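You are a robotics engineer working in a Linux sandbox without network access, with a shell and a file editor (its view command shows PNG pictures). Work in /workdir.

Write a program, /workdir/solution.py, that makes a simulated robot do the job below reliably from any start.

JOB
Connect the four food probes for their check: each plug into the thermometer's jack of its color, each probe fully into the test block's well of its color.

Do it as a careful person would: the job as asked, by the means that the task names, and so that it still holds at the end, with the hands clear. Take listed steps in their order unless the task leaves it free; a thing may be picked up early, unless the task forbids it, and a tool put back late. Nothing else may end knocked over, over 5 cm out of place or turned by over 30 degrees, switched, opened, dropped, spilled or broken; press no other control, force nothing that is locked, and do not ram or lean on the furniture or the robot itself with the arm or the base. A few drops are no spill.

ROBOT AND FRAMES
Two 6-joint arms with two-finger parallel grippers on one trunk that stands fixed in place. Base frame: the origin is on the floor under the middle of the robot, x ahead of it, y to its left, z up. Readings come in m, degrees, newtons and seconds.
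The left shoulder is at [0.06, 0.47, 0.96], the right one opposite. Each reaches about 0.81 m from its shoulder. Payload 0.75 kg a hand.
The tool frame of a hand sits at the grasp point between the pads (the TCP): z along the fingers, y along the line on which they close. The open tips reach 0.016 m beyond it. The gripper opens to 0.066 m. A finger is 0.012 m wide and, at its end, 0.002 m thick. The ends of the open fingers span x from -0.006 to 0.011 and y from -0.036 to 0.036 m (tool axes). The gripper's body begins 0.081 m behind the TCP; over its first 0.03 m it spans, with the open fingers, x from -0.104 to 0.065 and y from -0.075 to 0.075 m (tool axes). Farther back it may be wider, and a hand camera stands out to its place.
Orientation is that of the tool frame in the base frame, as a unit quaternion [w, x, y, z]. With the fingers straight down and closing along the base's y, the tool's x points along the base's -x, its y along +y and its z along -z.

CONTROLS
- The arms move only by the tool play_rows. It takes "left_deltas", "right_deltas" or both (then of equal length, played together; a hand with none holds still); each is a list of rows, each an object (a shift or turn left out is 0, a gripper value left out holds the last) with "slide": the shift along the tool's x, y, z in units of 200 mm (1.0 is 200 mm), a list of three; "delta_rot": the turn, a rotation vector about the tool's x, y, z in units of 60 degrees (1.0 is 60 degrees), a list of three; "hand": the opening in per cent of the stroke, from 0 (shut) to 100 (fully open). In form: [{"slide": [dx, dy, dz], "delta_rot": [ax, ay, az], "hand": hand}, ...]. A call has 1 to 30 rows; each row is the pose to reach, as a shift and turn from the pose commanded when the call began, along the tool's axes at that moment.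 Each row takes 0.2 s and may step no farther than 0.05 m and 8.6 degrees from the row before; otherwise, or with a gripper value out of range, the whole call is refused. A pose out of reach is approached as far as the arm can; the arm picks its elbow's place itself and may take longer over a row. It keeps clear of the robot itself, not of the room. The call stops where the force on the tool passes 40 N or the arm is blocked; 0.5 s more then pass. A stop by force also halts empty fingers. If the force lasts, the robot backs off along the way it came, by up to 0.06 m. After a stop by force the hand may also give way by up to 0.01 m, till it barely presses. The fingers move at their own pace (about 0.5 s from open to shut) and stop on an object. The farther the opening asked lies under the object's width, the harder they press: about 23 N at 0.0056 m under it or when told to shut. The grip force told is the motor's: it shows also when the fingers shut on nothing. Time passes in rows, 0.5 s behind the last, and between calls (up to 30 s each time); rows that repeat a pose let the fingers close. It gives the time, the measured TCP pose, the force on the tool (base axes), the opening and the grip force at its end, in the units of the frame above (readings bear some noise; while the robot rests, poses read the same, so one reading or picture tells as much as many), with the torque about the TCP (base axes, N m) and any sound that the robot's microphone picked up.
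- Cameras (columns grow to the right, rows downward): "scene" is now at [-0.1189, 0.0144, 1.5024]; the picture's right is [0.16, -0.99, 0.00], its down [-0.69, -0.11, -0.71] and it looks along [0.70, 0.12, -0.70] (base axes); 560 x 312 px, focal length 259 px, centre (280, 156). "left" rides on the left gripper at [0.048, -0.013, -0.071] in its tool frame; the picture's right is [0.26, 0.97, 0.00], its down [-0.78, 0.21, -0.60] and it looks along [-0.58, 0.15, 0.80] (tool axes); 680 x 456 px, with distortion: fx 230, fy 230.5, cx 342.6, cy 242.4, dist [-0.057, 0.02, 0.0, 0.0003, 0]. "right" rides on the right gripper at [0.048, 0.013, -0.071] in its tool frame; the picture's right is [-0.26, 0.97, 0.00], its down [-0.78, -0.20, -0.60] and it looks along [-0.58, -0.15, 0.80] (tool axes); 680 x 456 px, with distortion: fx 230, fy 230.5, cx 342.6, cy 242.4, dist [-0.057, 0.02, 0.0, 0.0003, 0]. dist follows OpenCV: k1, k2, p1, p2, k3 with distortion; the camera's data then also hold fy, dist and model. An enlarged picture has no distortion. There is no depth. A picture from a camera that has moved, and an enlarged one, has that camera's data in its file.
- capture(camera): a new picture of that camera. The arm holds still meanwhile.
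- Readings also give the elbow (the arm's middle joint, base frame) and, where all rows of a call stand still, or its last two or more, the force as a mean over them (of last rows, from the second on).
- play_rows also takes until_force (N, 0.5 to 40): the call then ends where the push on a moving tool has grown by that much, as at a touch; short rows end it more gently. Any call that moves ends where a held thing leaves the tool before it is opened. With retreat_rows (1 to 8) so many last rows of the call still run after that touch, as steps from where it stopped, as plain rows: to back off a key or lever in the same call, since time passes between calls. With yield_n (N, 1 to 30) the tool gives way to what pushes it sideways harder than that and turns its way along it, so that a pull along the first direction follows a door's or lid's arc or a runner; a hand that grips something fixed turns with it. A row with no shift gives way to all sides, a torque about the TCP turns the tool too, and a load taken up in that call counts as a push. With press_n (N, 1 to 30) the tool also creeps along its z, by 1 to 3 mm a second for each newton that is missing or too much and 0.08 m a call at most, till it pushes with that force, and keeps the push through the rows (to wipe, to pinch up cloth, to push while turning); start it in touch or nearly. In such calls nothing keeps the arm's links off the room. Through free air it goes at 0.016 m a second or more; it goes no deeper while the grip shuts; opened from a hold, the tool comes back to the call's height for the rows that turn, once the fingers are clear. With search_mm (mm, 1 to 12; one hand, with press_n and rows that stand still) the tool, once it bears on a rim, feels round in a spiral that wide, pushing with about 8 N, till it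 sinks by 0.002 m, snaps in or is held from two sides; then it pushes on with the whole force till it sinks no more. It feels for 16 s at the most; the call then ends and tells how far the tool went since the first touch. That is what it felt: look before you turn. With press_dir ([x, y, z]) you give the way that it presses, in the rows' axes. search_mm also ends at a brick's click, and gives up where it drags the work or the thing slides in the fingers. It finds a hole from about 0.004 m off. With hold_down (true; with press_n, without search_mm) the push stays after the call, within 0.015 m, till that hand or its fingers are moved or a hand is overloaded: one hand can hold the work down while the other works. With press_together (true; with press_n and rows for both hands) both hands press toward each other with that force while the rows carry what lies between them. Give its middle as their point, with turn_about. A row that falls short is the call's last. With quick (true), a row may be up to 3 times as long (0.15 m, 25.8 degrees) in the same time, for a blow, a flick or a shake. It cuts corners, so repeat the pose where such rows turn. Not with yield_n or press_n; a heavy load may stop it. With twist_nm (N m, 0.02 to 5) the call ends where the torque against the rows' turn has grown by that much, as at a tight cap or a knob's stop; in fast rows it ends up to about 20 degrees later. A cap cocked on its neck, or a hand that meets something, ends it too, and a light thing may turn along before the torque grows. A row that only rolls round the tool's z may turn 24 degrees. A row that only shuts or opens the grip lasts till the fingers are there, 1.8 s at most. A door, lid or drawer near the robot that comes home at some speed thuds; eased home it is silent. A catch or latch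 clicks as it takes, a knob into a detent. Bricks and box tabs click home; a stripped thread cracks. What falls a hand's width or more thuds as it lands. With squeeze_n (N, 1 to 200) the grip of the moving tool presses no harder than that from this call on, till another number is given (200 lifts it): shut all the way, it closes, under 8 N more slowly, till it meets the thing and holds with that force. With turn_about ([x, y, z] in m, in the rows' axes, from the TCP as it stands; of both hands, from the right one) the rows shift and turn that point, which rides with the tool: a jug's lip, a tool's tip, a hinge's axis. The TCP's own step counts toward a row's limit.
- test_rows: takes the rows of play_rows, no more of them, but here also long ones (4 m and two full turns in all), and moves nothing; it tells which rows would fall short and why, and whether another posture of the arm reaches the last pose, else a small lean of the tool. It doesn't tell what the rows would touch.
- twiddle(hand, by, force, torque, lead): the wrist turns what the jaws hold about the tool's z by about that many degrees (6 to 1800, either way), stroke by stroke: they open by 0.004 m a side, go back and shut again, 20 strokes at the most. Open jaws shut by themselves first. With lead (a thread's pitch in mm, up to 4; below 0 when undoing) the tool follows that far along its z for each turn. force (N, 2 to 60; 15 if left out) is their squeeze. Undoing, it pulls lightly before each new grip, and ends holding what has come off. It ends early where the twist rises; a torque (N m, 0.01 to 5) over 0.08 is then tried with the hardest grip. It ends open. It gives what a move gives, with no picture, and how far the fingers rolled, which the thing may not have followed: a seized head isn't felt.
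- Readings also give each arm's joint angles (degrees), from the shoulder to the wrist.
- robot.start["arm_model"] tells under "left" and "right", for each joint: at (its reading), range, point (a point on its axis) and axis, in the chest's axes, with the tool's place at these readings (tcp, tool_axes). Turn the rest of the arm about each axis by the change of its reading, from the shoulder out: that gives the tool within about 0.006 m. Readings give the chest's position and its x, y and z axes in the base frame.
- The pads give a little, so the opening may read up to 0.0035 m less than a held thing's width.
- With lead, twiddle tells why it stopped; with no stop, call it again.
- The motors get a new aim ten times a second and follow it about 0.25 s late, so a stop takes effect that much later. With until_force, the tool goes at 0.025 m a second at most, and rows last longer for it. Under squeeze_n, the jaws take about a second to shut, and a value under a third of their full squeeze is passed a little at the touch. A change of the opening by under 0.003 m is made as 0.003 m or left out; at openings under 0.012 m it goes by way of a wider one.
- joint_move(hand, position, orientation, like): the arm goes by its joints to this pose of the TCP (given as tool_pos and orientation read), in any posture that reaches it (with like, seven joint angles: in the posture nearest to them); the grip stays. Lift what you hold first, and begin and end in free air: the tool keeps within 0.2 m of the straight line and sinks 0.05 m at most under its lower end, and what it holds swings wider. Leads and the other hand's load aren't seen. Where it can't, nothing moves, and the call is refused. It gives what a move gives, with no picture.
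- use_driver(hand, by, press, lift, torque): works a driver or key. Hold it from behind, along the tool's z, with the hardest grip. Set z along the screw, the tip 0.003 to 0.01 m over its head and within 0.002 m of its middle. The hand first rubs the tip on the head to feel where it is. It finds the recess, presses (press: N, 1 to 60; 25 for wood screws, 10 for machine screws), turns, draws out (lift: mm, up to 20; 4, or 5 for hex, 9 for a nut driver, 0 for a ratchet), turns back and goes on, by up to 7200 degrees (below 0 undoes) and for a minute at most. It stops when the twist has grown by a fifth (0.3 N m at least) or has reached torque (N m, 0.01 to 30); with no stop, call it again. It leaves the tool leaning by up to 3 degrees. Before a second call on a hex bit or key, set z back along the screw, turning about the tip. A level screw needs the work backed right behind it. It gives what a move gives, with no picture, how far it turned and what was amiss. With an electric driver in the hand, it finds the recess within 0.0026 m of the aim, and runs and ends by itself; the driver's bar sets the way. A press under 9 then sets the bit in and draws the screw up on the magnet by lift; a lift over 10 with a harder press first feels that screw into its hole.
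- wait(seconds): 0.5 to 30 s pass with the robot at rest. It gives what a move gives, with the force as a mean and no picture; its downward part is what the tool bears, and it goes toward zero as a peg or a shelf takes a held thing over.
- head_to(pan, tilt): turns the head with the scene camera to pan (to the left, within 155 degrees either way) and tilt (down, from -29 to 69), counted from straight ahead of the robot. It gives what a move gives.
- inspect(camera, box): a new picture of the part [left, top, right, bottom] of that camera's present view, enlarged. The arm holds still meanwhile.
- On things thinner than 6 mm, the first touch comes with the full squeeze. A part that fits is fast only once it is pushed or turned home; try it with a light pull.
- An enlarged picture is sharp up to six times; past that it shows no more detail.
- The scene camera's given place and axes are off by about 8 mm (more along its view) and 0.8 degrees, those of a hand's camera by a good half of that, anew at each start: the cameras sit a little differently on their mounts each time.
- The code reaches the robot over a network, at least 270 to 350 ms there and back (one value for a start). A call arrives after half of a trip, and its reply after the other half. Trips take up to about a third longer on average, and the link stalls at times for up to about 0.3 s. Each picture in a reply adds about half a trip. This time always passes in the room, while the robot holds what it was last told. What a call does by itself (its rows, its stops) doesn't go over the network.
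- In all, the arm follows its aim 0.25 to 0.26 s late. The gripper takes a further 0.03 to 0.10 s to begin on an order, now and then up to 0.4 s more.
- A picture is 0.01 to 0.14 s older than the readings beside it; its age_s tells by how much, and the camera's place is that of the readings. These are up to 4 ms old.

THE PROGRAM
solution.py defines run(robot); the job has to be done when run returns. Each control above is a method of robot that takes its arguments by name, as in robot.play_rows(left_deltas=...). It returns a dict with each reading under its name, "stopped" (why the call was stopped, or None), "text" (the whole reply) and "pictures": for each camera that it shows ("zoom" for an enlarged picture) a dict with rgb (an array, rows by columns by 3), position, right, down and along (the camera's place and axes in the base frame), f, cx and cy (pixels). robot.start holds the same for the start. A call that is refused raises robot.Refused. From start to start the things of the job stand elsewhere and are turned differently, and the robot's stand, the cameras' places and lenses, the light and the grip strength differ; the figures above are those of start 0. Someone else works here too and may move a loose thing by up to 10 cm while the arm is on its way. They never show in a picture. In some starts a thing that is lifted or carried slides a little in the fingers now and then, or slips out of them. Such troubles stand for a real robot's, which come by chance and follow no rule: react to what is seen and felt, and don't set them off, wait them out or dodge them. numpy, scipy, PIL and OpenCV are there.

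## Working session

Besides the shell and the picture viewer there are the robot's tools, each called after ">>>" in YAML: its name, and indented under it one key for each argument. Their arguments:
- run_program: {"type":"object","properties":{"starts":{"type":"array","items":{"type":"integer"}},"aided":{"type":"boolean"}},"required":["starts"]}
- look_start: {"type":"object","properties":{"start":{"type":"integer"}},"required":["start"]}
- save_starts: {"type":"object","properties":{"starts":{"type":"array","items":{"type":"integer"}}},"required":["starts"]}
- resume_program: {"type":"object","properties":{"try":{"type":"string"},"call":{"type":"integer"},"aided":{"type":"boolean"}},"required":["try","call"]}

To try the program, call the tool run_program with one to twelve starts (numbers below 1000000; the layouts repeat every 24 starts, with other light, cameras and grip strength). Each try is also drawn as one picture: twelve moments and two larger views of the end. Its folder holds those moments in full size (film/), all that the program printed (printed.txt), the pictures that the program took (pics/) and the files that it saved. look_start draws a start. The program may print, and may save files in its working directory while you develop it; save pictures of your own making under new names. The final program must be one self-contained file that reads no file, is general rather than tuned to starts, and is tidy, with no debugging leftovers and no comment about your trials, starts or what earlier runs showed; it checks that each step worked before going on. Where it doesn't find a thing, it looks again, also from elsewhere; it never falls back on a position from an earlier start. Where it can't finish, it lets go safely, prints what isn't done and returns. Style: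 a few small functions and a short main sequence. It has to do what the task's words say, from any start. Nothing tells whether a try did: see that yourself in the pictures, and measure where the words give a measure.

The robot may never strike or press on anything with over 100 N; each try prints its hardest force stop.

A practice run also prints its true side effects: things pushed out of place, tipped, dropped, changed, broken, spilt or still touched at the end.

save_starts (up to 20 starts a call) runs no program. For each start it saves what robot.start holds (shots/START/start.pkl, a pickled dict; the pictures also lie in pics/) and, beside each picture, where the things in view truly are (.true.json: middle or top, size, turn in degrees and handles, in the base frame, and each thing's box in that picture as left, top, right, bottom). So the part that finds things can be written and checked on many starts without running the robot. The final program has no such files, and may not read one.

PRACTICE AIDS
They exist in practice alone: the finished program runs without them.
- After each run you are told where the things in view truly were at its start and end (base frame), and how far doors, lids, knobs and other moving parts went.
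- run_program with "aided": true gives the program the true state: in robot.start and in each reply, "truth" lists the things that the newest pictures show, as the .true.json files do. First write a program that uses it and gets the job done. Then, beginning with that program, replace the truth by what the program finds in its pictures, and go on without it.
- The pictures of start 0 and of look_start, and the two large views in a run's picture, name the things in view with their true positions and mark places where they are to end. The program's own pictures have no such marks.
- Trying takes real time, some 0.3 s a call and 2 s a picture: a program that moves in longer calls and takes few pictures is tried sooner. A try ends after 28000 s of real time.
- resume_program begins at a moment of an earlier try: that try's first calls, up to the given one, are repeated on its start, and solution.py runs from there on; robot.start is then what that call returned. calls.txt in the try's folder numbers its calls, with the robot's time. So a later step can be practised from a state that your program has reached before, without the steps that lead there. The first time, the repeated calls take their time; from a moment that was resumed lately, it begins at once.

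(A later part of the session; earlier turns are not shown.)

```bash
cd /workdir && wc -l src/*.py && cat build.sh && cat src/a_vision.py src/b_things.py
```

```text
  244 src/a_vision.py
  105 src/b_things.py
  209 src/c_arm.py
   89 src/d_survey.py
  290 src/e_job.py
   87 src/f_main.py
   29 src/z_dev.py
 1053 total
#!/bin/bash
cd /workdir; cat src/[a-y]_*.py $1 src/z_dev.py > solution.py; python3 -c "import ast;ast.parse(open('solution.py').read())"
"""Connects four food probes: each plug into the thermometer, each probe into the test block.

The head camera finds the boxes and the loose ends of the leads. A hand then takes one end,
measures with its own camera how it holds it, lines it up with its socket and pushes till it snaps.
"""
import contextlib
import copy
import itertools

import cv2
import numpy as np
from scipy.spatial.transform import Rotation

COLOURS = ("green", "red", "blue", "yellow")
X, Y, Z = np.eye(3)


class Trouble(Exception):
    """A step did not work."""


# Poses, as 4 x 4 matrices


def unit(v):
    return v / np.linalg.norm(v, axis=-1, keepdims=True)


def frame(turn=(0, 0, 0), shift=(0, 0, 0)):
    """A pose from a rotation (matrix or vector) and a place."""
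    pose, turn = np.eye(4), np.asarray(turn, float)
    pose[:3, :3] = turn if turn.ndim == 2 else Rotation.from_rotvec(turn).as_matrix()
    pose[:3, 3] = shift
    return pose


def inv(pose):
    return frame(pose[:3, :3].T, -pose[:3, :3].T @ pose[:3, 3])


def apply(pose, points):
    return np.asarray(points) @ pose[:3, :3].T + pose[:3, 3]


def twist(pose):
    """Shift and rotation vector of a pose."""
    return np.r_[pose[:3, 3], Rotation.from_matrix(pose[:3, :3]).as_rotvec()]


def moved(pose, shift):
    return frame(shift=shift) @ pose


def turned(pose, turn, pivot=None):
    pivot = pose[:3, 3] if pivot is None else pivot
    return frame(turn, pivot) @ moved(pose, -pivot)


def heading(pose):
    return np.arctan2(pose[1, 0], pose[0, 0])


def levelled(pose):
    return frame(Z * heading(pose), pose[:3, 3])


def turns(pose, span, step):
    """The pose, turned about the upright by up to so many degrees either way."""
    return [turned(pose, Z * np.radians(angle)) for angle in np.arange(-span, span + step / 2, step)]


def grid(*axes):
    return np.array(list(itertools.product(*axes)), float)


# Pictures


def ramp(v, low, high):
    return np.clip((v - low) / (high - low), 0, 1)


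class View:
    """A picture without distortion, with its camera."""

    def __init__(self, pic):
        axes = np.c_[pic["right"], pic["down"], pic["along"]]
        self.pose = frame(Rotation.from_matrix(axes).as_matrix(), pic["position"])
        self.f, self.centre = pic["f"], np.array([pic["cx"], pic["cy"]]) - 0.5
        rgb = np.asarray(pic["rgb"], np.float32)
        self.rgb = cv2.GaussianBlur(rgb, (0, 0), 0.8)
        self.light = cv2.GaussianBlur((rgb / 255) ** 1.6, (0, 0), 0.8)
        self.size = np.array(rgb.shape[1::-1])
        self.clear = np.ones(rgb.shape[:2], np.float32)
        self.masks = {}

    @property
    def eye(self):
        return self.pose[:3, 3]

    def project(self, points):
        q = apply(inv(self.pose), points)
        return self.centre + self.f * q[..., :2] / np.maximum(q[..., 2:], 1e-3)

    def at_height(self, pixels, height):
        """Where the rays of these pixels meet a level plane."""
        flat = (np.asarray(pixels) - self.centre) / self.f
        rays = np.concatenate([flat, np.ones_like(flat[..., :1])], -1) @ self.pose[:3, :3].T
        return self.eye + rays * (height - self.eye[2]) / rays[..., 2:]

    def without(self, solids):
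        """The same view, blind where these convex solids stand in it."""
        view = copy.copy(self)
        view.clear = self.clear.copy()
        for corners in solids:
            hull = cv2.convexHull(self.project(corners).clip(-3e4, 3e4).round().astype(np.int32))
            cv2.fillConvexPoly(view.clear, hull, 0)
        return view

    def mask(self, what):
        """How much each pixel looks like one of the colours, any of them, or a dark thing, from 0 to 1."""
        if what not in self.masks:
            r, g, b = np.moveaxis(self.rgb, -1, 0)
            top = self.rgb.max(-1) + 12
            self.masks[what] = {
                "red": lambda: ramp((r - g - 1.5 * np.abs(g - b)) / top, 0.15, 0.35),
                "yellow": lambda: ramp((np.minimum(r, g) - b - 2 * np.maximum(g - r, 0)) / top, 0.29, 0.41),
                "green": lambda: ramp((g - np.maximum(r, b)) / top, 0.05, 0.2),
                "blue": lambda: ramp((b - 0.5 * (r + g)) / top, 0.1, 0.28),
                "any": lambda: np.max([self.mask(colour) for colour in COLOURS], 0),
                "dark": lambda: 1 - ramp(np.log(top), np.log(40), np.log(160)),
            }[what]().astype(np.float32)
        return self.masks[what]

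    def sample(self, image, pixels):
        """The image's values at a table of pixels; 0 outside it."""
        pixels = np.asarray(pixels, np.float32)
        return cv2.remap(image, pixels[..., 0], pixels[..., 1], cv2.INTER_LINEAR)

    def shows(self, what, points, hidden=0.3):
        """How much of a colour is seen at each of these points."""
        pixels = self.project(np.reshape(points, (-1, np.shape(points)[-2], 3)))
        clear = self.sample(self.clear, pixels)
        return clear * self.sample(self.mask(what), pixels) + (1 - clear) * hidden


def seek(view, marks, guesses, span, step):
    """Slides a model from each guess to where its marks match the picture best.

    marks lists (colour, points, weight). Gives the pose and its score, 1 being a full match.
    """
    line = np.arange(-span, span + step / 2, step)
    shifts, best, top = grid(line, line, [0])[:, None], None, -np.inf
    for guess in guesses:
        score = sum(weight * view.shows(what, apply(guess, points) + shifts).mean(1) for what, points, weight in marks)
        if score.max() > top:
            best, top = moved(guess, shifts[score.argmax(), 0]), score.max()
    return best, top


def find_edges(view, pixels, normals, what, reach):
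    """For each outline point, how far along its normal the colour ends, and how plainly."""
    steps = np.arange(-reach - 4, reach + 5)
    lines = pixels[:, None] + normals[:, None] * steps[:, None]
    rgb, inside, clear = (view.sample(image, lines) for image in (view.light, view.mask(what), view.clear))
    slope = np.linalg.norm(rgb[:, 5:-3] - rgb[:, 3:-5], axis=-1) / (rgb.max((1, 2))[:, None] + 0.02)
    drop = np.maximum(inside[:, :-8] + inside[:, 1:-7] - inside[:, 7:-1] - inside[:, 8:], 0) / 2
    drop *= clear[:, :-8] * clear[:, 8:]
    score = slope * drop * np.exp(-0.7 * (steps[4:-4] / reach) ** 2)
    best, row = score.argmax(1).clip(1, 2 * reach - 1), np.arange(len(score))
    a, b, c = (slope[row, best + i] for i in (-1, 0, 1))
    fine = np.clip((c - a) / (2 * np.maximum(2 * b - a - c, 1e-6)), -0.7, 0.7)
    return best - reach + fine, ramp(drop[row, best], 0.05, 0.4) * ramp(b, 0.01, 0.06), clear[:, reach + 4]


def fit_once(view, outline, guess, spread, reaches):
    pose = guess
    for reach in reaches:
        camera, found = inv(pose) @ view.pose, []
        for what, points, outs in outline(camera[:3, 3]):
            if len(points):
                normals = outs @ camera[:3, :2]
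                gain = view.f / ((points - camera[:3, 3]) @ camera[:3, 2]) / np.linalg.norm(normals, axis=1)
                edges = find_edges(view, view.project(apply(pose, points)), unit(normals), what, reach)
                found.append((gain[:, None] * np.c_[outs, np.cross(points, outs)], *edges))
        rows, gaps, plain, in_sight = (np.concatenate(column) for column in zip(*found))
        step, off = np.zeros(6), twist(inv(guess) @ pose)
        for scale in (0.6, 0.4, 0.3, 0.22, 0.22):
            w = plain / (1 + ((gaps - rows @ step) / (scale * reach + 0.2)) ** 2) ** 2 / (1 + 0.3 * reach) ** 2
            step = np.linalg.solve((rows.T * w) @ rows + np.diag(spread ** -2), (rows.T * w) @ gaps - off / spread ** 2)
        pose = pose @ frame(step[3:], step[:3])
    hits = np.sum((plain > 0.3) / (1 + ((gaps - rows @ step) / 1.5) ** 4))
    return pose, hits / max(in_sight.sum(), 60), hits


def fit(view, outline, guesses, shift, turn, reaches=(20, 12, 7, 4, 3, 3)):
    """Moves a model from each guess till its outline lies on the picture's edges.

    outline(eye) lists (colour, points, outward normals) in the model's frame; shift and turn say how
    unsure the guesses are. Gives the best pose and the share of the outline in sight that was found.
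    """
    spread = np.r_[np.ones(3) * shift, np.ones(3) * turn]
    return max((fit_once(view, outline, guess, spread, reaches) for guess in guesses), key=lambda one: one[2])[:2]


def along_sight(view, pose, depths):
    return [moved(pose, unit(pose[:3, 3] - view.eye) * depth) for depth in depths]


def rim_outline(corners, eye, step, closed=True):
    """Points along a chain of corners, with the outward normals as seen from the eye."""
    a, b = (corners, np.roll(corners, -1, 0)) if closed else (corners[:-1], corners[1:])
    counts = np.maximum(np.linalg.norm(b - a, axis=1) // step, 1).astype(int)
    share = np.concatenate([0.07 + 0.86 * (np.arange(n) + 0.5) / n for n in counts])[:, None]
    a, b = np.repeat(a, counts, 0), np.repeat(b, counts, 0)
    points = a + share * (b - a)
    outs = unit(np.cross(b - a, points - eye))
    return points, outs * np.sign(np.sum(outs * (points - corners.mean(0)), 1))[:, None]


def bar_outline(half, radius, eye, step=0.0007):
    """The same for the silhouette of a bar with rounded edges."""
    half, points, outs = np.subtract(half, radius), [], []
    for signs in grid(*[(-1, 0, 1)] * 3):
        if np.all(signs):
            p = signs * half
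            across, a = unit(np.cross(p - eye, X)), np.arange(0, 2 * np.pi, 0.15)[:, None]
            out = np.cos(a) * across + np.sin(a) * np.cross(unit(p - eye), across)
        elif np.count_nonzero(signs) == 2:
            along = 1 - np.abs(signs)
            p = signs * half + np.outer(np.arange(-half @ along, half @ along, step), along)
            out = unit(np.cross(along, p - eye))
            out = out * np.sign(out @ signs)[:, None]
        else:
            continue
        rim = np.all(out * signs >= 0, 1)
        points.append((p + radius * out)[rim])
        outs.append(out[rim])
    return np.vstack(points), np.vstack(outs)


def ring(radius, n):
    a = np.arange(n) * 2 * np.pi / n
    return radius * np.c_[0 * a, np.cos(a), np.sin(a)]


# The things of the job

COUNTER = 0.91


class End:
    """A plug or probe. Its frame lies in the middle of its body, with x along the pin."""

    SIZES = {"plug": (0.028, 0.013, 0.014), "probe": (0.050, 0.014, 0.045)}
    GRIPS = {"plug": (-0.005, -0.001, -0.008), "probe": (-0.005, 0.007, -0.016, 0.001, -0.011)}
    EDGE, PIN_RADIUS = 0.00175, 0.0017

    def __init__(self, kind, colour):
        self.kind, self.colour, self.name = kind, colour, f"{colour} {kind}"
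        self.length, self.width, self.pin = self.SIZES[kind]
        front, half = self.length / 2, self.width / 2
        self.opening = self.width + 0.011
        self.tip, self.home = X * (front + self.pin), frame(shift=-X * front)
        self.body = grid((-front - 0.008, front + 0.001), *[(-half - 0.001, half + 0.001)] * 2)
        self.needle = grid((front, self.tip[0] + 0.001), *[(-0.002, 0.002)] * 2)
        along, sides = np.linspace(-front + 0.001, front - 0.001, 8), np.linspace(-0.011, 0.011, 7)
        self.marks = [(colour, points, weight) for points, weight in (
            (grid(along, *[(0.002 - half, half - 0.002)] * 2), 0.8),
            (grid(-front - np.array([0.005, 0.009, 0.013, 0.017]), [0], [-0.001]), 0.2),
            (grid(along, (-0.016, 0.016), [0]), -0.3),
            (grid(front + np.array([0.008, 0.012, 0.016]), sides, [0]), -0.5),
            (grid(-front - np.array([0.011, 0.016]), (-0.007, 0.007), [0]), -0.2))]
        self.box, self.pose, self.failures = None, None, 0
        self.short = None  # how far it has yet to go, once its pin is in the socket

    @property
    def socket(self):
        return self.box.pose @ frame(shift=self.box.places[self.colour])

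    def outline(self, eye):
        return [(self.colour, *bar_outline(np.array([self.length, self.width, self.width]) / 2, self.EDGE, eye))]

    def held_outline(self, eye):
        """The outline without the side that the nearer finger covers."""
        (colour, points, outs), = self.outline(eye)
        seen = outs[:, 1] * np.sign(eye[1]) < 0.6
        return [(colour, points[seen], outs[seen])]

    def pin_outline(self, eye):
        """The sides of the pin, as far as they show beyond the body."""
        across = unit(np.cross(X, self.tip - eye))
        axis = self.tip - np.outer(np.arange(0.002, self.pin, 0.0005), X)
        outs = np.repeat([across, -across], len(axis), 0)
        points = np.vstack([axis, axis]) + self.PIN_RADIUS * outs
        height = points[:, 2] + (eye[2] - points[:, 2]) * (points[:, 0] - self.length / 2) / (points[:, 0] - eye[0])
        seen = height > self.width / 2 + 0.001
        return points[seen], outs[seen]

    def outline_before(self, socket):
        """The held outline, and the pin where it shows against the coloured disc of a socket at this pose."""
        def outline(eye):
            points, outs = self.pin_outline(eye)
            near, far = apply(inv(socket), points), apply(inv(socket), eye)
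            radius = np.linalg.norm(near + (far - near) * near[:, :1] / (near[:, :1] - far[0]), axis=1)
            seen = (radius > 0.004) & (radius < 0.011) & (near[:, 0] < 0)
            return self.held_outline(eye) + [(self.colour, points[seen], -outs[seen])]
        return outline


class Box:
    """The thermometer or the test block. Its frame lies amid the row of sockets, with x into the box."""

    PITCH, DISC, HEIGHT = 0.036, 0.01204, 0.03
    LABEL = np.array([[0.00535, -0.01373], [0.02185, -0.01373], [0.02185, 0.01373], [0.00535, 0.01373]])
    LABEL = np.c_[LABEL, np.full(4, 0.02613)]
    SPOTS = np.vstack([ring(0.008, 8), grid((0.009, 0.018), (-0.01, -0.004, 0.004, 0.01), [0.02613])])
    PLACES = np.outer(np.array([1.5, 0.5, -0.5, -1.5]) * PITCH, Y)
    GAPS = grid([0], np.arange(-2, 3) * PITCH, (-0.006, 0.006, 0.019))
    CORNERS = grid((-0.002, 0.08), (-0.087, 0.087), (-0.027, 0.028))

    def __init__(self, order, pose):
        self.places, self.pose, self.free = dict(zip(order, self.PLACES)), pose, list(order)

    @classmethod
    def marks_of(cls, colour):
        return [(colour, cls.SPOTS, 1), (colour, ring(0.016, 8), -0.4)]

    def marks(self):
        return [(colour, points + at, weight / len(COLOURS))
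                for colour, at in self.places.items() for _, points, weight in self.marks_of(colour)]

    def outline(self, origin=np.zeros(3)):
        """The rims of the coloured labels, and of the discs round the free sockets."""
        rims = [(colour, self.LABEL + at - origin) for colour, at in self.places.items()]
        rims += [(colour, ring(self.DISC, 72) + self.places[colour] - origin) for colour in self.free]
        return lambda eye: [(colour, *rim_outline(rim, eye, 0.001)) for colour, rim in rims]


def finger_outline(gap):
    """The silhouette of the open fingertips, in the tool's frame."""
    tip = np.array([[0.0083, 0.0075, 0.001], [0.005, 0.0015, 0.016], [0.005, 0, 0.016],
                    [-0.005, 0, 0.016], [-0.0076, 0, 0.001]]) + Y * gap / 2
    return lambda eye: [("dark", *rim_outline(tip * [1, side, 1], eye, 0.0005, closed=False)) for side in (-1, 1)]


def finger_solids(gap):
    wedge = np.vstack([grid((-0.0053, 0.0053), (-0.0002, 0.002), [0.0163]), grid((-0.02, 0.02), (0.0055, 0.035), [-0.06])])
    return [(wedge + Y * gap / 2) * [1, side, 1] for side in (-1, 1)]
```

```bash
cd /workdir && cat src/c_arm.py src/d_survey.py
```

```text
# The arms

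DOWN = np.diag([-1.0, 1.0, -1.0])
ARM, HAND = 0.606, 0.2
OPEN = 0.066
JOINTS, STIFFNESS = [0, 1, 3, 4, 5, 6], (80, 260, 260, 80, 160, 11)


def path(start, goal, step):
    """Poses that lead straight from start to goal."""
    shift, turn = goal[:3, 3] - start[:3, 3], twist(goal @ inv(start))[3:]
    n = int(max(1, np.ceil(np.linalg.norm(shift) / step), np.ceil(np.linalg.norm(turn) / np.radians(7.5))))
    return [moved(turned(start, turn * i / n), shift * i / n) for i in range(1, n + 1)]


class Arm:
    """One arm: its readings, the pose it was last told (aim) and its camera."""

    def __init__(self, robot, name):
        self.robot, self.name = robot, name
        self.side = 1 if name == "left" else -1
        self.shoulder = np.array([0.06, 0.47 * self.side, 0.96])
        self.offset, self.skew = np.zeros(3), np.eye(4)
        self.read(robot.start)
        self.aim = self.pose
        self.camera = View(robot.start["pictures"][name])
        self.mount = self.given_mount = inv(self.pose) @ self.camera.pose
        model = robot.start["arm_model"][name]
        self.zero, self.axes = np.radians(model["at"])[JOINTS], unit(np.array(model["axis"])[JOINTS])
        self.pivots = np.array(model["point"])[JOINTS] + robot.start["chest position"]
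        self.hold, self.calibrated = None, False

    def read(self, reply):
        w, x, y, z = reply[self.name + "_orientation"]
        turn = Rotation.from_quat([x, y, z, w]).as_matrix()
        self.pose = frame(turn, reply[self.name + "_tool_pos"] + self.offset) @ self.skew
        self.force = np.array(reply.get(self.name + "_mean force", reply[self.name + "_ft_force"]))
        self.angles = np.radians(reply[self.name + "_joint angles"])[JOINTS]
        self.gap = reply[self.name + "_finger_gap"]
        self.heard = str(reply.get("heard", ""))

    def correct(self, pose):
        """Takes this to be the tool's true pose, and corrects all further readings alike."""
        shift, turn = pose[:3, 3] - self.pose[:3, 3], frame(self.pose[:3, :3].T @ pose[:3, :3])
        self.offset, self.skew = self.offset + shift, self.skew @ turn
        self.pose, self.aim = pose, moved(self.aim, shift) @ turn

    def posture(self, pose):
        """For a pose of the tool: the way from shoulder to wrist, and the wrist's bend and roll in degrees."""
        pose = pose @ inv(self.skew)
        way = apply(pose, -HAND * Z) - self.offset - self.shoulder
        length = np.linalg.norm(way)
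        slope = np.arcsin(way[2] / length) - np.arccos(min(length / ARM, 1))
        forearm = (np.cos(slope) * unit(way * [1, 1, 0]) + np.sin(slope) * Z) @ pose[:3, :3]
        return way, np.degrees(np.arccos(forearm[2])), np.degrees(np.arctan2(forearm[1], -forearm[0]))

    def spare(self, pose):
        """How much reach is left at a pose; below 0 where the arm can't take it."""
        way, bend, roll = self.posture(pose)
        return min(ARM - np.linalg.norm(way), (126 - bend) * 0.003, (175 - abs(roll)) * 0.003)

    def drawn_in(self, pose, spare):
        """The pose, shifted toward the shoulder if it leaves less reach than this."""
        way = self.posture(pose)[0]
        flat = np.linalg.norm(way[:2])
        return moved(pose, way * [1, 1, 0] * min(0, np.sqrt((ARM - spare) ** 2 - way[2] ** 2) / flat - 1))

    def leaning(self, aim, force):
        """The aim at which the soft joints push with this force where they would else come to rest."""
        motion, give = np.eye(4), np.eye(4)
        for axis, pivot, angle, stiffness in zip(self.axes, self.pivots, self.angles - self.zero, STIFFNESS):
            way, at = motion[:3, :3] @ axis, apply(motion, pivot) + self.offset
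            give = give @ turned(np.eye(4), way * (np.cross(way, self.pose[:3, 3] - at) @ force) / stiffness, at)
            motion = motion @ turned(np.eye(4), axis * angle, pivot)
        return give @ aim

    def play(self, poses, gap=None, thrust=False):
        """Moves through these poses. Only a thrust may be stopped on the way."""
        for first in range(0, len(poses), 30):
            aims = [self.drawn_in(pose, 0.002) for pose in poses[first:first + 30]]
            steps = [twist(self.skew @ inv(self.aim) @ aim @ inv(self.skew)) for aim in aims]
            grip = {} if gap is None else {"hand": float(100 * gap / OPEN)}
            rows = [{"slide": (step[:3] / 0.2).tolist(), "delta_rot": (np.degrees(step[3:]) / 60).tolist(), **grip}
                    for step in steps]
            try:
                reply = self.robot.play_rows(**{self.name + "_deltas": rows}, quick=thrust)
            except self.robot.Refused as refusal:
                raise Trouble(refusal) from refusal
            self.read(reply)
            self.aim = self.pose if reply["stopped"] else aims[-1]
            if reply["stopped"]: say("STOP", reply["stopped"], self.gap, self.force)  # DEV
            if self.hold is not None and self.gap < 0.008:
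                self.hold = None
                raise Trouble("it slipped out of the fingers")
            if reply["stopped"] and not thrust:
                raise Trouble(reply["stopped"])

    def go(self, *goals, step=0.035, gap=None):
        legs = zip((self.aim, *goals), goals)
        self.play([pose for start, goal in legs for pose in path(start, goal, step)], gap)

    def travel(self, goal, gap=None):
        """A long move, which turns the wrist the way round that its joint allows."""
        via = []
        if abs(self.posture(self.aim)[2] - self.posture(goal)[2]) > 160:
            middle = (self.aim[:3, 3] + goal[:3, 3]) / 2
            out = middle - self.shoulder
            via = [turned(frame(DOWN, middle), Z * np.arctan2(out[1], out[0]))]
        self.go(*via, self.drawn_in(goal, 0.008), gap=gap)

    @property
    def lag(self):
        return self.aim @ inv(self.pose)

    def settle(self, goal, within):
        """Goes to a pose and makes up for the joints' lag, unless the tool comes to bear on something."""
        for _ in range(4):
            self.go(self.lag @ goal, step=0.008)
            say("settle", mm(inv(goal) @ self.pose), self.force)  # DEV
            if np.all(np.abs((inv(goal) @ self.pose)[:3, 3]) < within) or self.force[2] > 8:
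                return

    def close_in(self, aim, way):
        """Comes up to an aim along a fixed way, so that the joints lag as they did the last time."""
        back = moved(aim, -0.028 * way)
        self.play(path(self.aim, back, 0.02) + [back] + path(back, aim, 0.006))

    def set_gap(self, gap):
        self.play([self.aim] * 3, gap)

    def park(self):
        spot = frame(DOWN, [0.25, 0.52 * self.side, 1.15])
        if np.abs(self.aim - spot).max() > 1e-3:
            self.travel(spot)

    def look(self, points, margin):
        """An enlarged picture of the hand's camera that shows these points."""
        camera = self.camera
        camera.pose = self.pose @ self.mount
        pixels = np.clip(camera.project(points), 0, camera.size)
        half = camera.size / 2 * np.clip(np.max((np.ptp(pixels, axis=0) + 2 * margin) / camera.size), 1 / 6, 1)
        middle = np.clip((pixels.max(0) + pixels.min(0)) / 2, half, camera.size - half)
        box = np.r_[middle - half, middle + half].round().tolist()
        view = View(self.robot.inspect(camera=self.name, box=box)["pictures"]["zoom"])
        self.pose = moved(view.pose, self.offset) @ inv(self.given_mount) @ self.skew
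        view.pose = self.pose @ self.mount
        return view

    def fingers(self):
        return [apply(self.pose, solid) for solid in finger_solids(self.gap)]

    def find_fingertips(self):
        """Learns where the camera truly sits, from the open fingertips. Tells whether it saw them."""
        view = self.look(apply(self.pose, grid([0], (-0.035, 0.035), [0.014])), 45)
        view.pose, outline = self.mount, finger_outline(self.gap)
        marks = [("dark", points - side * 0.0007 * outs, side)
                 for _, points, outs in outline(view.eye) for side in (-1, 1)]
        guesses = [frame(shift=unit(0.016 * Z - view.eye) * depth) for depth in np.arange(-0.012, 0.013, 0.003)]
        pose, share = fit(view, outline, [seek(view, marks, guesses, 0.018, 0.0008)[0]], 0.005, 0.001, (10, 6, 4, 3, 3))
        note("fingers", view, outline, pose, share=share)  # DEV
        if share > 0.6:
            self.mount, self.calibrated = inv(pose) @ self.mount, True
        return self.calibrated


class Push:
    """A straight push, which starts from where the arm rests."""

    def __init__(self, arm, way):
        self.arm, self.way = arm, way
        self.aim, self.start, self.idle = arm.aim, arm.pose[:3, 3], arm.force
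        self.gone, self.snapped, self.astray = 0, False, False

    def ahead(self, step, force):
        return self.arm.leaning(moved(self.aim, self.way * (self.gone + step)), self.way * force)

    def play(self, poses, thrust=False):
        """Gives how much farther these poses took the tool."""
        self.arm.play(poses, thrust=thrust)
        shift = self.arm.pose[:3, 3] - self.start
        before, self.gone = self.gone, shift @ self.way
        self.astray = np.linalg.norm(shift - self.gone * self.way) > 0.006
        self.snapped |= "snap" in self.arm.heard
        say("push", np.round((self.arm.pose[:3, 3] - self.start) * 1e3, 1), self.arm.force - self.idle, self.arm.heard, round(self.arm.spare(self.arm.aim), 3))  # DEV
        return self.gone - before

    def on(self, distance, force, step):
        """Pushes on in steps till it has gone that far, is held up against that force or hears a snap."""
        load = lean = 0
        while self.gone < distance and max(load, lean - 6) < force and not self.snapped:
            gain = self.play(path(self.arm.aim, self.ahead(step, lean), 0.008))
            load = max((self.idle - self.arm.force) @ self.way, 0)
            lean = load if gain > step / 3 else lean + 2.5

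    def home(self, distance):
        """Pushes on in short thrusts, each firmer than the last that failed, till it hears the snap."""
        force = 15
        while self.gone < distance and force <= 55 and not (self.snapped or self.astray):
            rise = [self.ahead(0.004, lean) for lean in np.linspace(8, force, 2 + force // 18)]
            say("thrust", force)  # DEV
            if self.play(path(self.arm.aim, rise[0], 0.04) + rise[1:] + rise[-1:] + rise[::-1], thrust=True) < 0.003:
                force += 5

    def ease(self):
        """Stays where it has got to, without pushing."""
        self.arm.go(moved(self.aim, self.arm.pose[:3, 3] - self.start - 0.002 * self.way), step=0.01)
        say("ease", np.round((self.arm.pose[:3, 3] - self.start) * 1e3, 1), self.arm.force - self.idle)  # DEV


# The survey from the head


def take_overview(robot, pan):
    """Two enlarged pictures of the counter from the head camera, joined side by side."""
    robot.head_to(pan=pan, tilt=46)
    whole = View(robot.capture(camera="scene")["pictures"]["scene"])
    pixels = whole.project(grid((0.21, 0.69), (-0.58, 0.58), [COUNTER]))
    low, high = pixels.min(0), pixels.max(0)
    size = whole.size * min(np.max((high - low) / whole.size / [2, 1]), 0.5)
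    left, top = np.clip((low + high) / 2 - size * [1, 0.5], 0, whole.size - size * [2, 1])
    tiles = [robot.inspect(camera="scene", box=[float(v) for v in (x, top, x + size[0], top + size[1])])
             for x in (left, left + size[0])]
    tiles = [tile["pictures"]["zoom"] for tile in tiles]
    return View({**tiles[0], "rgb": np.hstack([tile["rgb"] for tile in tiles])})


def blobs(view, what, size, count):
    """The pixels where a patch of a colour stands out from what is round it, the plainest first."""
    amount = cv2.blur(view.mask(what) * view.clear, size) - cv2.blur(view.mask(what), (45, 45))
    for _ in range(count):
        _, top, _, pixel = cv2.minMaxLoc(amount)
        if top > 0.2:
            yield pixel
        cv2.ellipse(amount, (pixel, (2.5 * size[0], 2.5 * size[1]), 0), 0, -1)


def find_boxes(view):
    """The dark thermometer and the light block, by the kind of end that they take, with their order of colours."""
    marks = [("any", np.vstack([Box.SPOTS + at for at in Box.PLACES]), 1), ("any", Box.GAPS, -0.6)]
    guesses = [frame(Z * np.radians(yaw), [0.44, y, COUNTER + Box.HEIGHT])
               for yaw in range(-24, 25, 8) for y in np.arange(-0.375, 0.4, 0.25)]
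    boxes = []
    for _ in range(2):
        pose, _ = seek(view, marks, guesses, 0.13, 0.005)
        pose, score = seek(view, marks, turns(pose, 6, 2), 0.005, 0.001)
        seen = {colour: view.shows(colour, apply(pose, Box.SPOTS + Box.PLACES[:, None])).mean(1) for colour in COLOURS}
        order = max(itertools.permutations(COLOURS), key=lambda one: sum(seen[c][i] for i, c in enumerate(one)))
        box = Box(order, pose)
        pose = box.pose = levelled(fit(view, box.outline(), [pose], [0.004, 0.004, 1e-5], [1e-4, 1e-4, 0.1], (4, 3, 3))[0])
        note("box", view, box.outline(), pose, score=score)  # DEV
        if min(seen[colour][i] for i, colour in enumerate(order)) < 0.3:
            return None
        boxes.append((np.median(view.shows("dark", apply(pose, Box.GAPS))), box))
        view = view.without([apply(pose, Box.CORNERS)])
    boxes.sort(key=lambda pair: pair[0])
    return {"probe": boxes[0][1], "plug": boxes[1][1]}


def find_end(view, end):
    """Where a loose end lies, or None."""
    height = COUNTER + end.width / 2
    spots = [view.at_height(pixel, height) for pixel in blobs(view, end.colour, (11, 9), 8)]
    guesses = [frame(Z * np.radians(yaw), spot) for spot in spots for yaw in range(0, 360, 15)]
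    if not guesses:
        return None
    pose, _ = seek(view, end.marks, guesses, 0.018, 0.003)
    pose, score = seek(view, end.marks, turns(pose, 12, 3), 0.004, 0.001)
    note(end.name, view, end.outline, pose, score=score)  # DEV
    return pose if score > 0.68 else None


def check_sockets(view, ends, boxes):
    """Sees whether the ends that were put in their sockets are still there."""
    for end in ends:
        end.box, end.pose = boxes[end.kind], None
        if end.short is not None:
            pose = end.socket @ end.home @ frame(shift=-X * end.short)
            _, score = seek(view, [(end.colour, grid((-0.012, -0.008, -0.004), (-0.003, 0.003), [0]), 1)], [pose], 0.004, 0.002)
            note("seated", view, end.outline, pose, score=score)  # DEV
            if score > 0.5:
                end.pose = pose
                end.box.free.remove(end.colour)
            else:
                end.short = None


def find_ends(view, ends):
    """Looks for the ends whose place is not known, before the boxes."""
    boxes = {end.box for end in ends}
    back = max(box.pose[0, 3] for box in boxes) + 0.08
    view = view.without([apply(box.pose, Box.CORNERS) for box in boxes] + [grid((back, 2), (-2, 2), [COUNTER])])
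    for end in sorted(ends, key=lambda end: (end.pose is None, -end.length)):
        if end.pose is None:
            end.pose = find_end(view, end)
        if end.pose is not None:
            view = view.without([apply(end.pose, end.body)])
```

```bash
cd /workdir && cat src/e_job.py src/f_main.py src/z_dev.py
```

```text
# Choosing a hand and its tilt

TOO_FAR = 120


def grasp(end, pitch, at=-0.005):
    """The tool's pose in the frame of an end, leaning back by pitch, with the fingertips just over the counter."""
    pitch = np.radians(pitch)
    beyond = (end.width / 2 - 0.0015 - 0.005 * abs(np.sin(pitch))) / np.cos(pitch)
    return frame(-Y * pitch, X * at) @ frame(DOWN, Z * (0.016 - beyond))


def best_roll(arm, end, hold):
    """The turn about the pin with which this hand best reaches the socket, and what it costs."""
    def cost(roll):
        spare = arm.spare(end.socket @ frame(X * np.radians(roll)) @ end.home @ inv(hold))
        return abs(roll) + 3 * max(abs(roll) - 20, 0) + 5000 * max(0.024 - spare, 0)
    roll = min(range(-30, 31, 5), key=cost)
    return frame(X * np.radians(roll)), cost(roll)


def plan(arms, end):
    """The hand and the pitch that suit both the place of an end and its socket."""
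    def cost(option):
        arm, pitch = option
        tool = grasp(end, pitch)
        return (min(best_roll(arm, end, inv(tool))[1], TOO_FAR) + abs(pitch - 12)
                + 8000 * max(0.016 - arm.spare(end.pose @ tool), 0))
    arm, pitch = min(itertools.product(arms, range(0, 37, 3)), key=cost)
    say("plan", end.name, arm.name, pitch, round(cost((arm, pitch))), mm(best_roll(arm, end, inv(grasp(end, pitch)))[0]), "at", mm(inv(end.box.pose) @ end.pose))  # DEV
    return arm, pitch


# Measuring with a hand's camera


def crowding(view, end, points):
    """How much of the other leads' colours is seen at these points."""
    return sum(view.shows(colour, points, hidden=0).mean() for colour in COLOURS if colour != end.colour)


def sight_end(arm, end, span):
    """Finds a loose end under the hand. Gives the place along it that leaves the fingers most room."""
    around = apply(end.pose, end.body + np.sign(end.body) * [span, span, 0])
    view = arm.look(around, 10).without(arm.fingers())
    pose, _ = seek(view, end.marks, turns(end.pose, 20, 10), span, span / 15)
    pose, share = fit(view, end.outline, along_sight(view, pose, (-0.012, 0, 0.012)), 0.015, 0.1)
    note("end", view, end.outline, pose, share=share)  # DEV
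    say("end", mm(inv(end.pose) @ pose))  # DEV
    if share < 0.4:
        raise Trouble("it is not where it was")
    end.pose, grips = levelled(pose), np.roll(End.GRIPS[end.kind], -end.failures)
    room = grid(np.linspace(-0.008, 0.008, 9), np.linspace(-0.016, 0.016, 17), (-0.003, 0.007, 0.017))
    say("crowd", grips, [round(float(crowding(view, end, apply(end.pose, room + X * at))), 2) for at in grips])  # DEV
    return min(grips, key=lambda at: crowding(view, end, apply(end.pose, room + X * at)) + 3 * abs(at - grips[0]))


def sight_box(arm, box):
    """Finds a box before the empty hand, and takes from it where the hand truly is."""
    view = arm.look(apply(box.pose, Box.CORNERS * [0.3, 1.2, 1.5]), 15).without(arm.fingers())
    pose, score = seek(view, box.marks(), [moved(box.pose, Z * z) for z in (-0.01, 0, 0.01)], 0.045, 0.003)
    pose, share = fit(view, box.outline(), along_sight(view, pose, (-0.015, 0, 0.015)), 0.02, 0.1)
    note("box", view, box.outline(), pose, share=share, sc=score)  # DEV
    true = box.pose @ inv(pose) @ arm.pose
    if share < 0.45 or np.linalg.norm(twist(arm.skew @ inv(arm.pose) @ true)[3:]) > 0.16:
        raise Trouble("the box is not where it was")
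    arm.correct(true)
    say("box", mm(inv(box.pose) @ pose), "offset", np.round(arm.offset * 1e3), "skew", mm(arm.skew), round(score, 2))  # DEV


def centred(arm):
    """The pose of the held end, set midway between the fingers. Blur shows it a little toward the farther one."""
    return arm.pose @ moved(arm.hold, Y * (0.0003 * arm.side - arm.hold[1, 3]))


def sight_hold(arm, end):
    """Measures how the fingers hold an end, and sees that no other lead came along."""
    held = centred(arm)
    view = arm.look(apply(held, end.body), 25)
    guesses = [held @ frame(Y * tilt, [x, 0, z]) for x, z, tilt in grid((0, -0.005, 0.005), (0, -0.004, 0.004), (0, -0.2, 0.2))]
    held, share = fit(view, end.held_outline, guesses, [0.005, 0.0001, 0.005], [0.01, 0.08, 0.01], (16, 9, 5, 3, 3))
    top = grid(np.arange((inv(held) @ arm.pose)[0, 3] - 0.005, end.length / 2, 0.001), np.linspace(-0.005, 0.005, 7), [end.width / 2])
    note("held", view, end.held_outline, held, share=share, gap=arm.gap * 1e3)  # DEV
    say("hold", mm(inv(arm.hold) @ inv(arm.pose) @ held), "foreign", round(float(crowding(view, end, apply(held, top))), 2))  # DEV
    if share < 0.25:
        raise Trouble("it does not show in the fingers")
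    arm.hold = inv(arm.pose) @ held
    along, _, up = apply(inv(arm.hold), 0.016 * Z)
    say("tips", round(along * 1e3, 1), round(up * 1e3, 1))  # DEV
    if up > 0.003 or abs(along) > end.length / 2 - 0.001:
        raise Trouble("it does not sit well in the fingers")
    if crowding(view, end, apply(held, top)) > 0.08:
        raise Trouble("another lead is caught on it")


def sight_pin(arm, end, socket, span=0):
    """Measures the socket and the held end in one picture. Gives the socket, and the pin's tip in its frame."""
    held = centred(arm)
    view = arm.look(np.vstack([apply(held, end.body), apply(socket, ring(0.016, 8)), apply(socket, Box.LABEL)]), 10)
    past = view.without([*arm.fingers(), apply(held, end.body), apply(held, end.needle)])
    outline = end.box.outline(end.box.places[end.colour])
    guesses = [socket, seek(past, Box.marks_of(end.colour), [socket], span, 0.001)[0]] if span else [socket]
    guesses = [pose for guess in guesses for pose in along_sight(view, guess, (-0.006, 0, 0.006))]
    socket, share = fit(past, outline, guesses, 0.008, 0.02)
    note("socket", past, outline, socket, share=share)  # DEV
    outline = end.outline_before(inv(held) @ socket)
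    guesses = [held @ frame(shift=[x, 0, -x]) for x in (0, -0.0015, 0.0015)]
    held, held_share = fit(view, outline, guesses, [0.003, 0.0001, 0.003], [0.01, 0.03, 0.01], (16, 10, 6, 4, 3, 3))
    note("pin", view, outline, held, share=held_share)  # DEV
    say("pin", mm(inv(socket) @ held @ frame(shift=end.tip)), "slip", mm(inv(arm.hold) @ inv(arm.pose) @ held), round(share, 2), round(held_share, 2))  # DEV
    if min(share, held_share) < 0.2:
        raise Trouble("it or its socket is lost from sight")
    arm.hold = inv(arm.pose) @ held
    return socket, apply(inv(socket) @ held, end.tip)


# The steps


def calibrate(arm, box):
    """Shows the open fingertips to the hand's camera against the counter."""
    for back, aside in ((0.10, 0.06), (0.08, 0), (0.12, 0.1)):
        arm.travel(frame(DOWN, apply(box.pose, [-back, aside * arm.side, 0.06])), gap=OPEN)
        if arm.find_fingertips():
            return
    raise Trouble(f"the {arm.name} fingertips do not show")


def back_up(arm, box):
    """Slides a light box back with the shut fingers till the ledge behind it holds it. Gives where its face is then."""
    def before(back, up):
        tips = frame(Z * bearing / 2, box.pose[:3, 3] - X * back + Z * up) @ frame(-Y * np.radians(38))
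        return tips @ frame(DOWN) @ frame(shift=[0.005, 0, -0.016])
    bearing = np.arctan2(*(box.pose[:3, 3] - arm.shoulder)[1::-1])
    arm.travel(before(0.07, 0.045), gap=0)
    sight_box(arm, box)
    arm.settle(before(0.04, 0.01), 0.004)
    arm.close_in(arm.lag @ before(0.008, 0.01), X)
    push = Push(arm, X)
    push.on(0.11, 18, 0.005)
    push.ease()
    face = apply(arm.pose, [-0.005, 0, 0.016])[0]
    arm.go(moved(arm.aim, -0.02 * X))
    return face


def take_bearings(arm, end, pitch):
    """Looks at the box from over the socket, with the arm posed as it will be there."""
    tool = grasp(end, pitch)
    roll, _ = best_roll(arm, end, inv(tool))
    arm.travel(end.socket @ frame(shift=[-0.05, 0, 0.075]) @ roll @ tool, gap=OPEN)
    sight_box(arm, end.box)


def grip(arm, end, goal, widest):
    """Sinks the open fingers round an end and closes them; higher up if they pinch more than its body."""
    for rise in (0, 0.003, 0.005):
        arm.settle(moved(goal, rise * Z), (0.004, 0.003, 0.0012))
        if arm.pose[2, 3] > goal[2, 3] + 0.007:
            raise Trouble("something lies in the fingers' way")
        arm.set_gap(0)
        say("gap", arm.gap)  # DEV
        if arm.gap < end.width - 0.0035:
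            raise Trouble("the fingers missed it")
        if arm.gap < widest:
            arm.hold = inv(arm.pose) @ end.pose
            return
        arm.set_gap(end.opening)
    raise Trouble("the fingers did not get it alone")


def pick(arm, end, pitch):
    """Takes a loose end, and draws its pin out from under whatever lies on it."""
    over = end.pose @ grasp(end, pitch)
    arm.travel(moved(over, 0.1 * Z), gap=end.opening)
    arm.go(moved(over, 0.07 * Z))
    tool = grasp(end, pitch, sight_end(arm, end, 0.04 if end.failures else 0.025))
    arm.go(arm.lag @ moved(end.pose @ tool, 0.05 * Z), arm.lag @ moved(end.pose @ tool, 0.02 * Z), step=0.015)
    sight_end(arm, end, 0.012)
    grip(arm, end, end.pose @ tool, end.width - 0.0002)
    arm.go(moved(arm.aim, 0.018 * Z), moved(arm.aim, 0.04 * Z - (end.pin + 0.005) * end.pose[:3, 0]), step=0.015)
    sight_hold(arm, end)


def carry(arm, end):
    """Brings a held end over its socket, high enough that its lead is laid over the others."""
    roll, cost = best_roll(arm, end, arm.hold)
    arm.go(moved(arm.aim, 0.045 * Z), step=0.02)
    arm.travel(end.socket @ frame(shift=[-0.03, 0, 0.065] - end.tip) @ roll @ inv(arm.hold))
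    if cost > TOO_FAR + 30:
        raise Trouble(f"the {arm.name} hand can't reach the socket with this hold")
    sight_hold(arm, end)


def sight_line(arm, end):
    """The way in which the camera looks at the pin's tip, in the end's frame, scaled to 1 along the pin."""
    way = end.tip - (inv(arm.hold) @ arm.mount)[:3, 3]
    return way / way[0]


def line_up(arm, end, socket, aim_at, lag):
    """Brings the pin's tip just before a pose in the socket's frame, along the camera's line of sight.

    Gives the socket, the joints' lag and the move that sets the tip on that point.
    """
    for turn in range(6):
        goal, way = socket @ aim_at, sight_line(arm, end)
        standoff = 0.016 if lag is None else 0.007
        before = goal @ frame(shift=-end.tip - standoff * way) @ inv(arm.hold)
        arm.close_in((arm.lag if lag is None else lag) @ before, unit(goal[:3, :3] @ way))
        socket, tip = sight_pin(arm, end, socket, 0.012 if lag is None else 0)
        lag, left = arm.lag if lag is None else (lag + arm.lag) / 2, aim_at[:3, 3] - tip
        way = (inv(socket) @ arm.pose @ arm.hold)[:3, :3] @ sight_line(arm, end)
        miss = way * left[0] / way[0] - left
        say("miss", np.round(miss * 1e3, 1))  # DEV
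        if 0.003 < left[0] < 0.011 and np.linalg.norm(miss) < 0.0011 + 0.0004 * turn:
            return socket, lag, socket[:3, :3] @ left * (1 + 0.0005 / left[0])
    raise Trouble("it can't be lined up with its socket")


def enter(arm, end):
    """Feeds the pin of a held end into its socket. Gives the push that is under way."""
    socket, lag, roll = end.socket, None, best_roll(arm, end, arm.hold)[0]
    for bias in np.vstack([np.zeros((3, 3)), ring(0.001, 4)]):
        socket, lag, way = line_up(arm, end, socket, moved(roll, bias), lag)
        arm.go(moved(arm.aim, way), step=0.003)
        push = Push(arm, socket[:3, 0])
        push.on(0.007, 8, 0.002)
        socket, tip = sight_pin(arm, end, socket)
        if push.snapped or tip[0] > 0.004 and np.linalg.norm(tip[1:]) < 0.0025:
            end.short = max(end.pin - tip[0], 0.003)
            return push
        push.ease()
        arm.go(moved(arm.aim, 0.008 * Z - push.way * (push.gone + 0.014)), step=0.006)
    raise Trouble("its pin does not find the hole")


def seat(end, push):
    """Pushes an end whose pin is in the socket till it snaps home."""
    limit = push.gone + end.short
    push.on(limit, 6, 0.004)
    push.home(limit + 0.012)
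    end.short = 0 if push.snapped else None if push.astray else max(limit - push.gone, 0.003)
    push.ease()
    if not push.snapped:
        raise Trouble("it did not snap home")


def take_again(arm, end, pitch):
    """Takes hold of an end that is only part way in its socket. Gives the push to go on with."""
    tool = grasp(end, pitch)
    goal = end.pose @ best_roll(arm, end, inv(tool))[0] @ tool
    arm.go(*[arm.lag @ goal @ frame(shift=-Z * back) for back in (0.05, 0.02)], step=0.015, gap=end.opening)
    grip(arm, end, goal, 1.5 * end.width)
    return Push(arm, end.socket[:3, 0])


def connect(arm, end, pitch):
    take_bearings(arm, end, pitch)
    if end.short is None:
        pick(arm, end, pitch)
        carry(arm, end)
        seat(end, enter(arm, end))
    else:
        seat(end, take_again(arm, end, pitch))


def put_down(arm, end):
    """Lays a held end on the counter under the hand, clear of the box and of the counter's edge."""
    spot, face = levelled(arm.pose @ arm.hold), end.socket[0, 3]
    back = max(apply(spot, end.tip)[0] - face + 0.035, 0) + min(spot[0, 3] - face + 0.15, 0)
    spot = moved(spot, [-back, 0, COUNTER + end.width / 2 + 0.002 - spot[2, 3]])
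    spot = arm.drawn_in(spot @ inv(arm.hold), 0.025)
    arm.go(moved(arm.aim, -back * X), arm.lag @ moved(spot, 0.02 * Z), step=0.015)
    arm.settle(spot, (0.01, 0.01, 0.003))


def let_go(arm, end):
    """Leaves an end in its socket or on the counter, and lifts the hand clear."""
    if arm.hold is not None and end.short is None:
        with contextlib.suppress(Trouble):
            put_down(arm, end)
    arm.hold = None
    with contextlib.suppress(Trouble):
        arm.set_gap(end.opening)
        up = arm.aim @ frame(shift=-0.04 * Z)
        arm.go(up, step=0.02)
        arm.go(moved(up, 0.07 * Z - 0.03 * X), step=0.02, gap=OPEN)


# The job

TRIES = 6


class Bench:
    """The arms, and what is known of the boxes and the ends."""

    def __init__(self, robot):
        self.robot, self.arms = robot, [Arm(robot, name) for name in ("left", "right")]
        self.ends = [End(kind, colour) for kind in End.SIZES for colour in COLOURS]
        self.boxes, self.rests = {}, dict.fromkeys(End.SIZES, np.inf)

    def survey(self):
        """Finds the boxes and the ends, with the arms out of the way. Looks from elsewhere for what is missing."""
        for arm in self.arms:
            arm.park()
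        for pan in (0, 12, -12, 0):
            view = take_overview(self.robot, pan)
            self.boxes = find_boxes(view)
            if self.boxes:
                break
        else:
            raise Trouble("the thermometer and the test block are not both in sight")
        check_sockets(view, self.ends, self.boxes)
        find_ends(view, self.ends)

    def search(self, end):
        """Looks down on the counter from each hand, for an end that the head does not see."""
        for arm in self.arms:
            spot = np.array([end.socket[0, 3] - 0.16, 0.15 * arm.side, 1.15])
            arm.travel(frame(-Y * np.radians(10), spot) @ frame(DOWN), gap=OPEN)
            view = arm.look(spot + grid((-0.1, 0.2), (-0.4, 0.4), [COUNTER - spot[2]]), 0)
            find_ends(view, self.ends)
            arm.park()
            if end.pose is not None:
                return
        raise Trouble("it is not in sight")

    def next_end(self):
        """Plugs come before probes, and the sockets nearest to the other box first, so that no lead is in the way."""
        middle = np.mean([box.pose[1, 3] for box in self.boxes.values()])
        left = [end for end in self.ends if end.short != 0 and end.failures < TRIES]
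        return min(left, default=None,
                   key=lambda end: (end.kind != "plug", end.failures // 2, abs(end.socket[1, 3] - middle)))

    def work_on(self, end):
        """Does the next step for an end: backs its box up against the ledge, or connects it."""
        loose = end.short is None and end.box.pose[0, 3] < self.rests[end.kind] - 0.012
        say("rest", end.kind, round(end.box.pose[0, 3] - self.rests[end.kind], 4))  # DEV
        if loose:
            arm = min(self.arms, key=lambda arm: np.linalg.norm(arm.shoulder - end.box.pose[:3, 3]))
        else:
            if end.pose is None:
                self.search(end)
            arm, pitch = plan(self.arms, end)
        try:
            if not arm.calibrated:
                calibrate(arm, end.box)
            if loose:
                self.rests[end.kind] = back_up(arm, end.box)
            else:
                connect(arm, end, pitch)
        finally:
            let_go(arm, end)


def run(robot):
    bench = Bench(robot)
    try:
        for _ in range(TRIES * len(bench.ends)):
            bench.survey()
            end = bench.next_end()
            if end is None:
                break
            try:
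                bench.work_on(end)
            except Trouble as trouble:
                end.failures += 1
                print(f"{end.name}: {trouble}")
                say("TROUBLE", end.name, trouble)  # DEV
    except Trouble as trouble:
        print(trouble)
    left = [end.name for end in bench.ends if end.short != 0]
    print("Not connected: " + ", ".join(left) if left else "All plugs and probes are seated.")


import pickle
np.set_printoptions(precision=4, suppress=True, linewidth=200)
LOG, NOTES = [], []
def mm(T):
    t = twist(T); return f"{np.round(t[:3]*1e3,1)} {np.round(np.degrees(t[3:]),1)}"
def note(tag, view=None, outline=None, pose=None, **data):
    pts = None
    if outline is not None:
        pts = np.vstack([view.project(apply(pose, p)) for _, p, _ in outline((inv(pose) @ view.pose)[:3, 3])]).astype(np.float32)
    NOTES.append(dict(call=len(LOG), tag=tag, pts=pts, pose=pose, clear=None if view is None else np.packbits(view.clear > .5), shape=None if view is None else view.clear.shape, **data))
def say(*a):
    NOTES.append(dict(call=len(LOG), tag='say', text=' '.join(str(x) for x in a)))
class Recorder:
    def __init__(s, robot):
        s.robot, s.start, s.Refused = robot, robot.start, robot.Refused
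    def __getattr__(s, name):
        def call(**k):
            r = getattr(s.robot, name)(**k)
            LOG.append((name, k, {**r, 'pictures': {n: {a: b for a, b in p.items() if a != 'rgb'} for n, p in r.get('pictures', {}).items()}}))
            return r
        return call
_run = run
def run(robot):
    try:
        _run(Recorder(robot))
    finally:
        pickle.dump((LOG, NOTES, {**robot.start, 'pictures': {n: {a: b for a, b in p.items() if a != 'rgb'} for n, p in robot.start['pictures'].items()}}), open('log.pkl', 'wb'))
```

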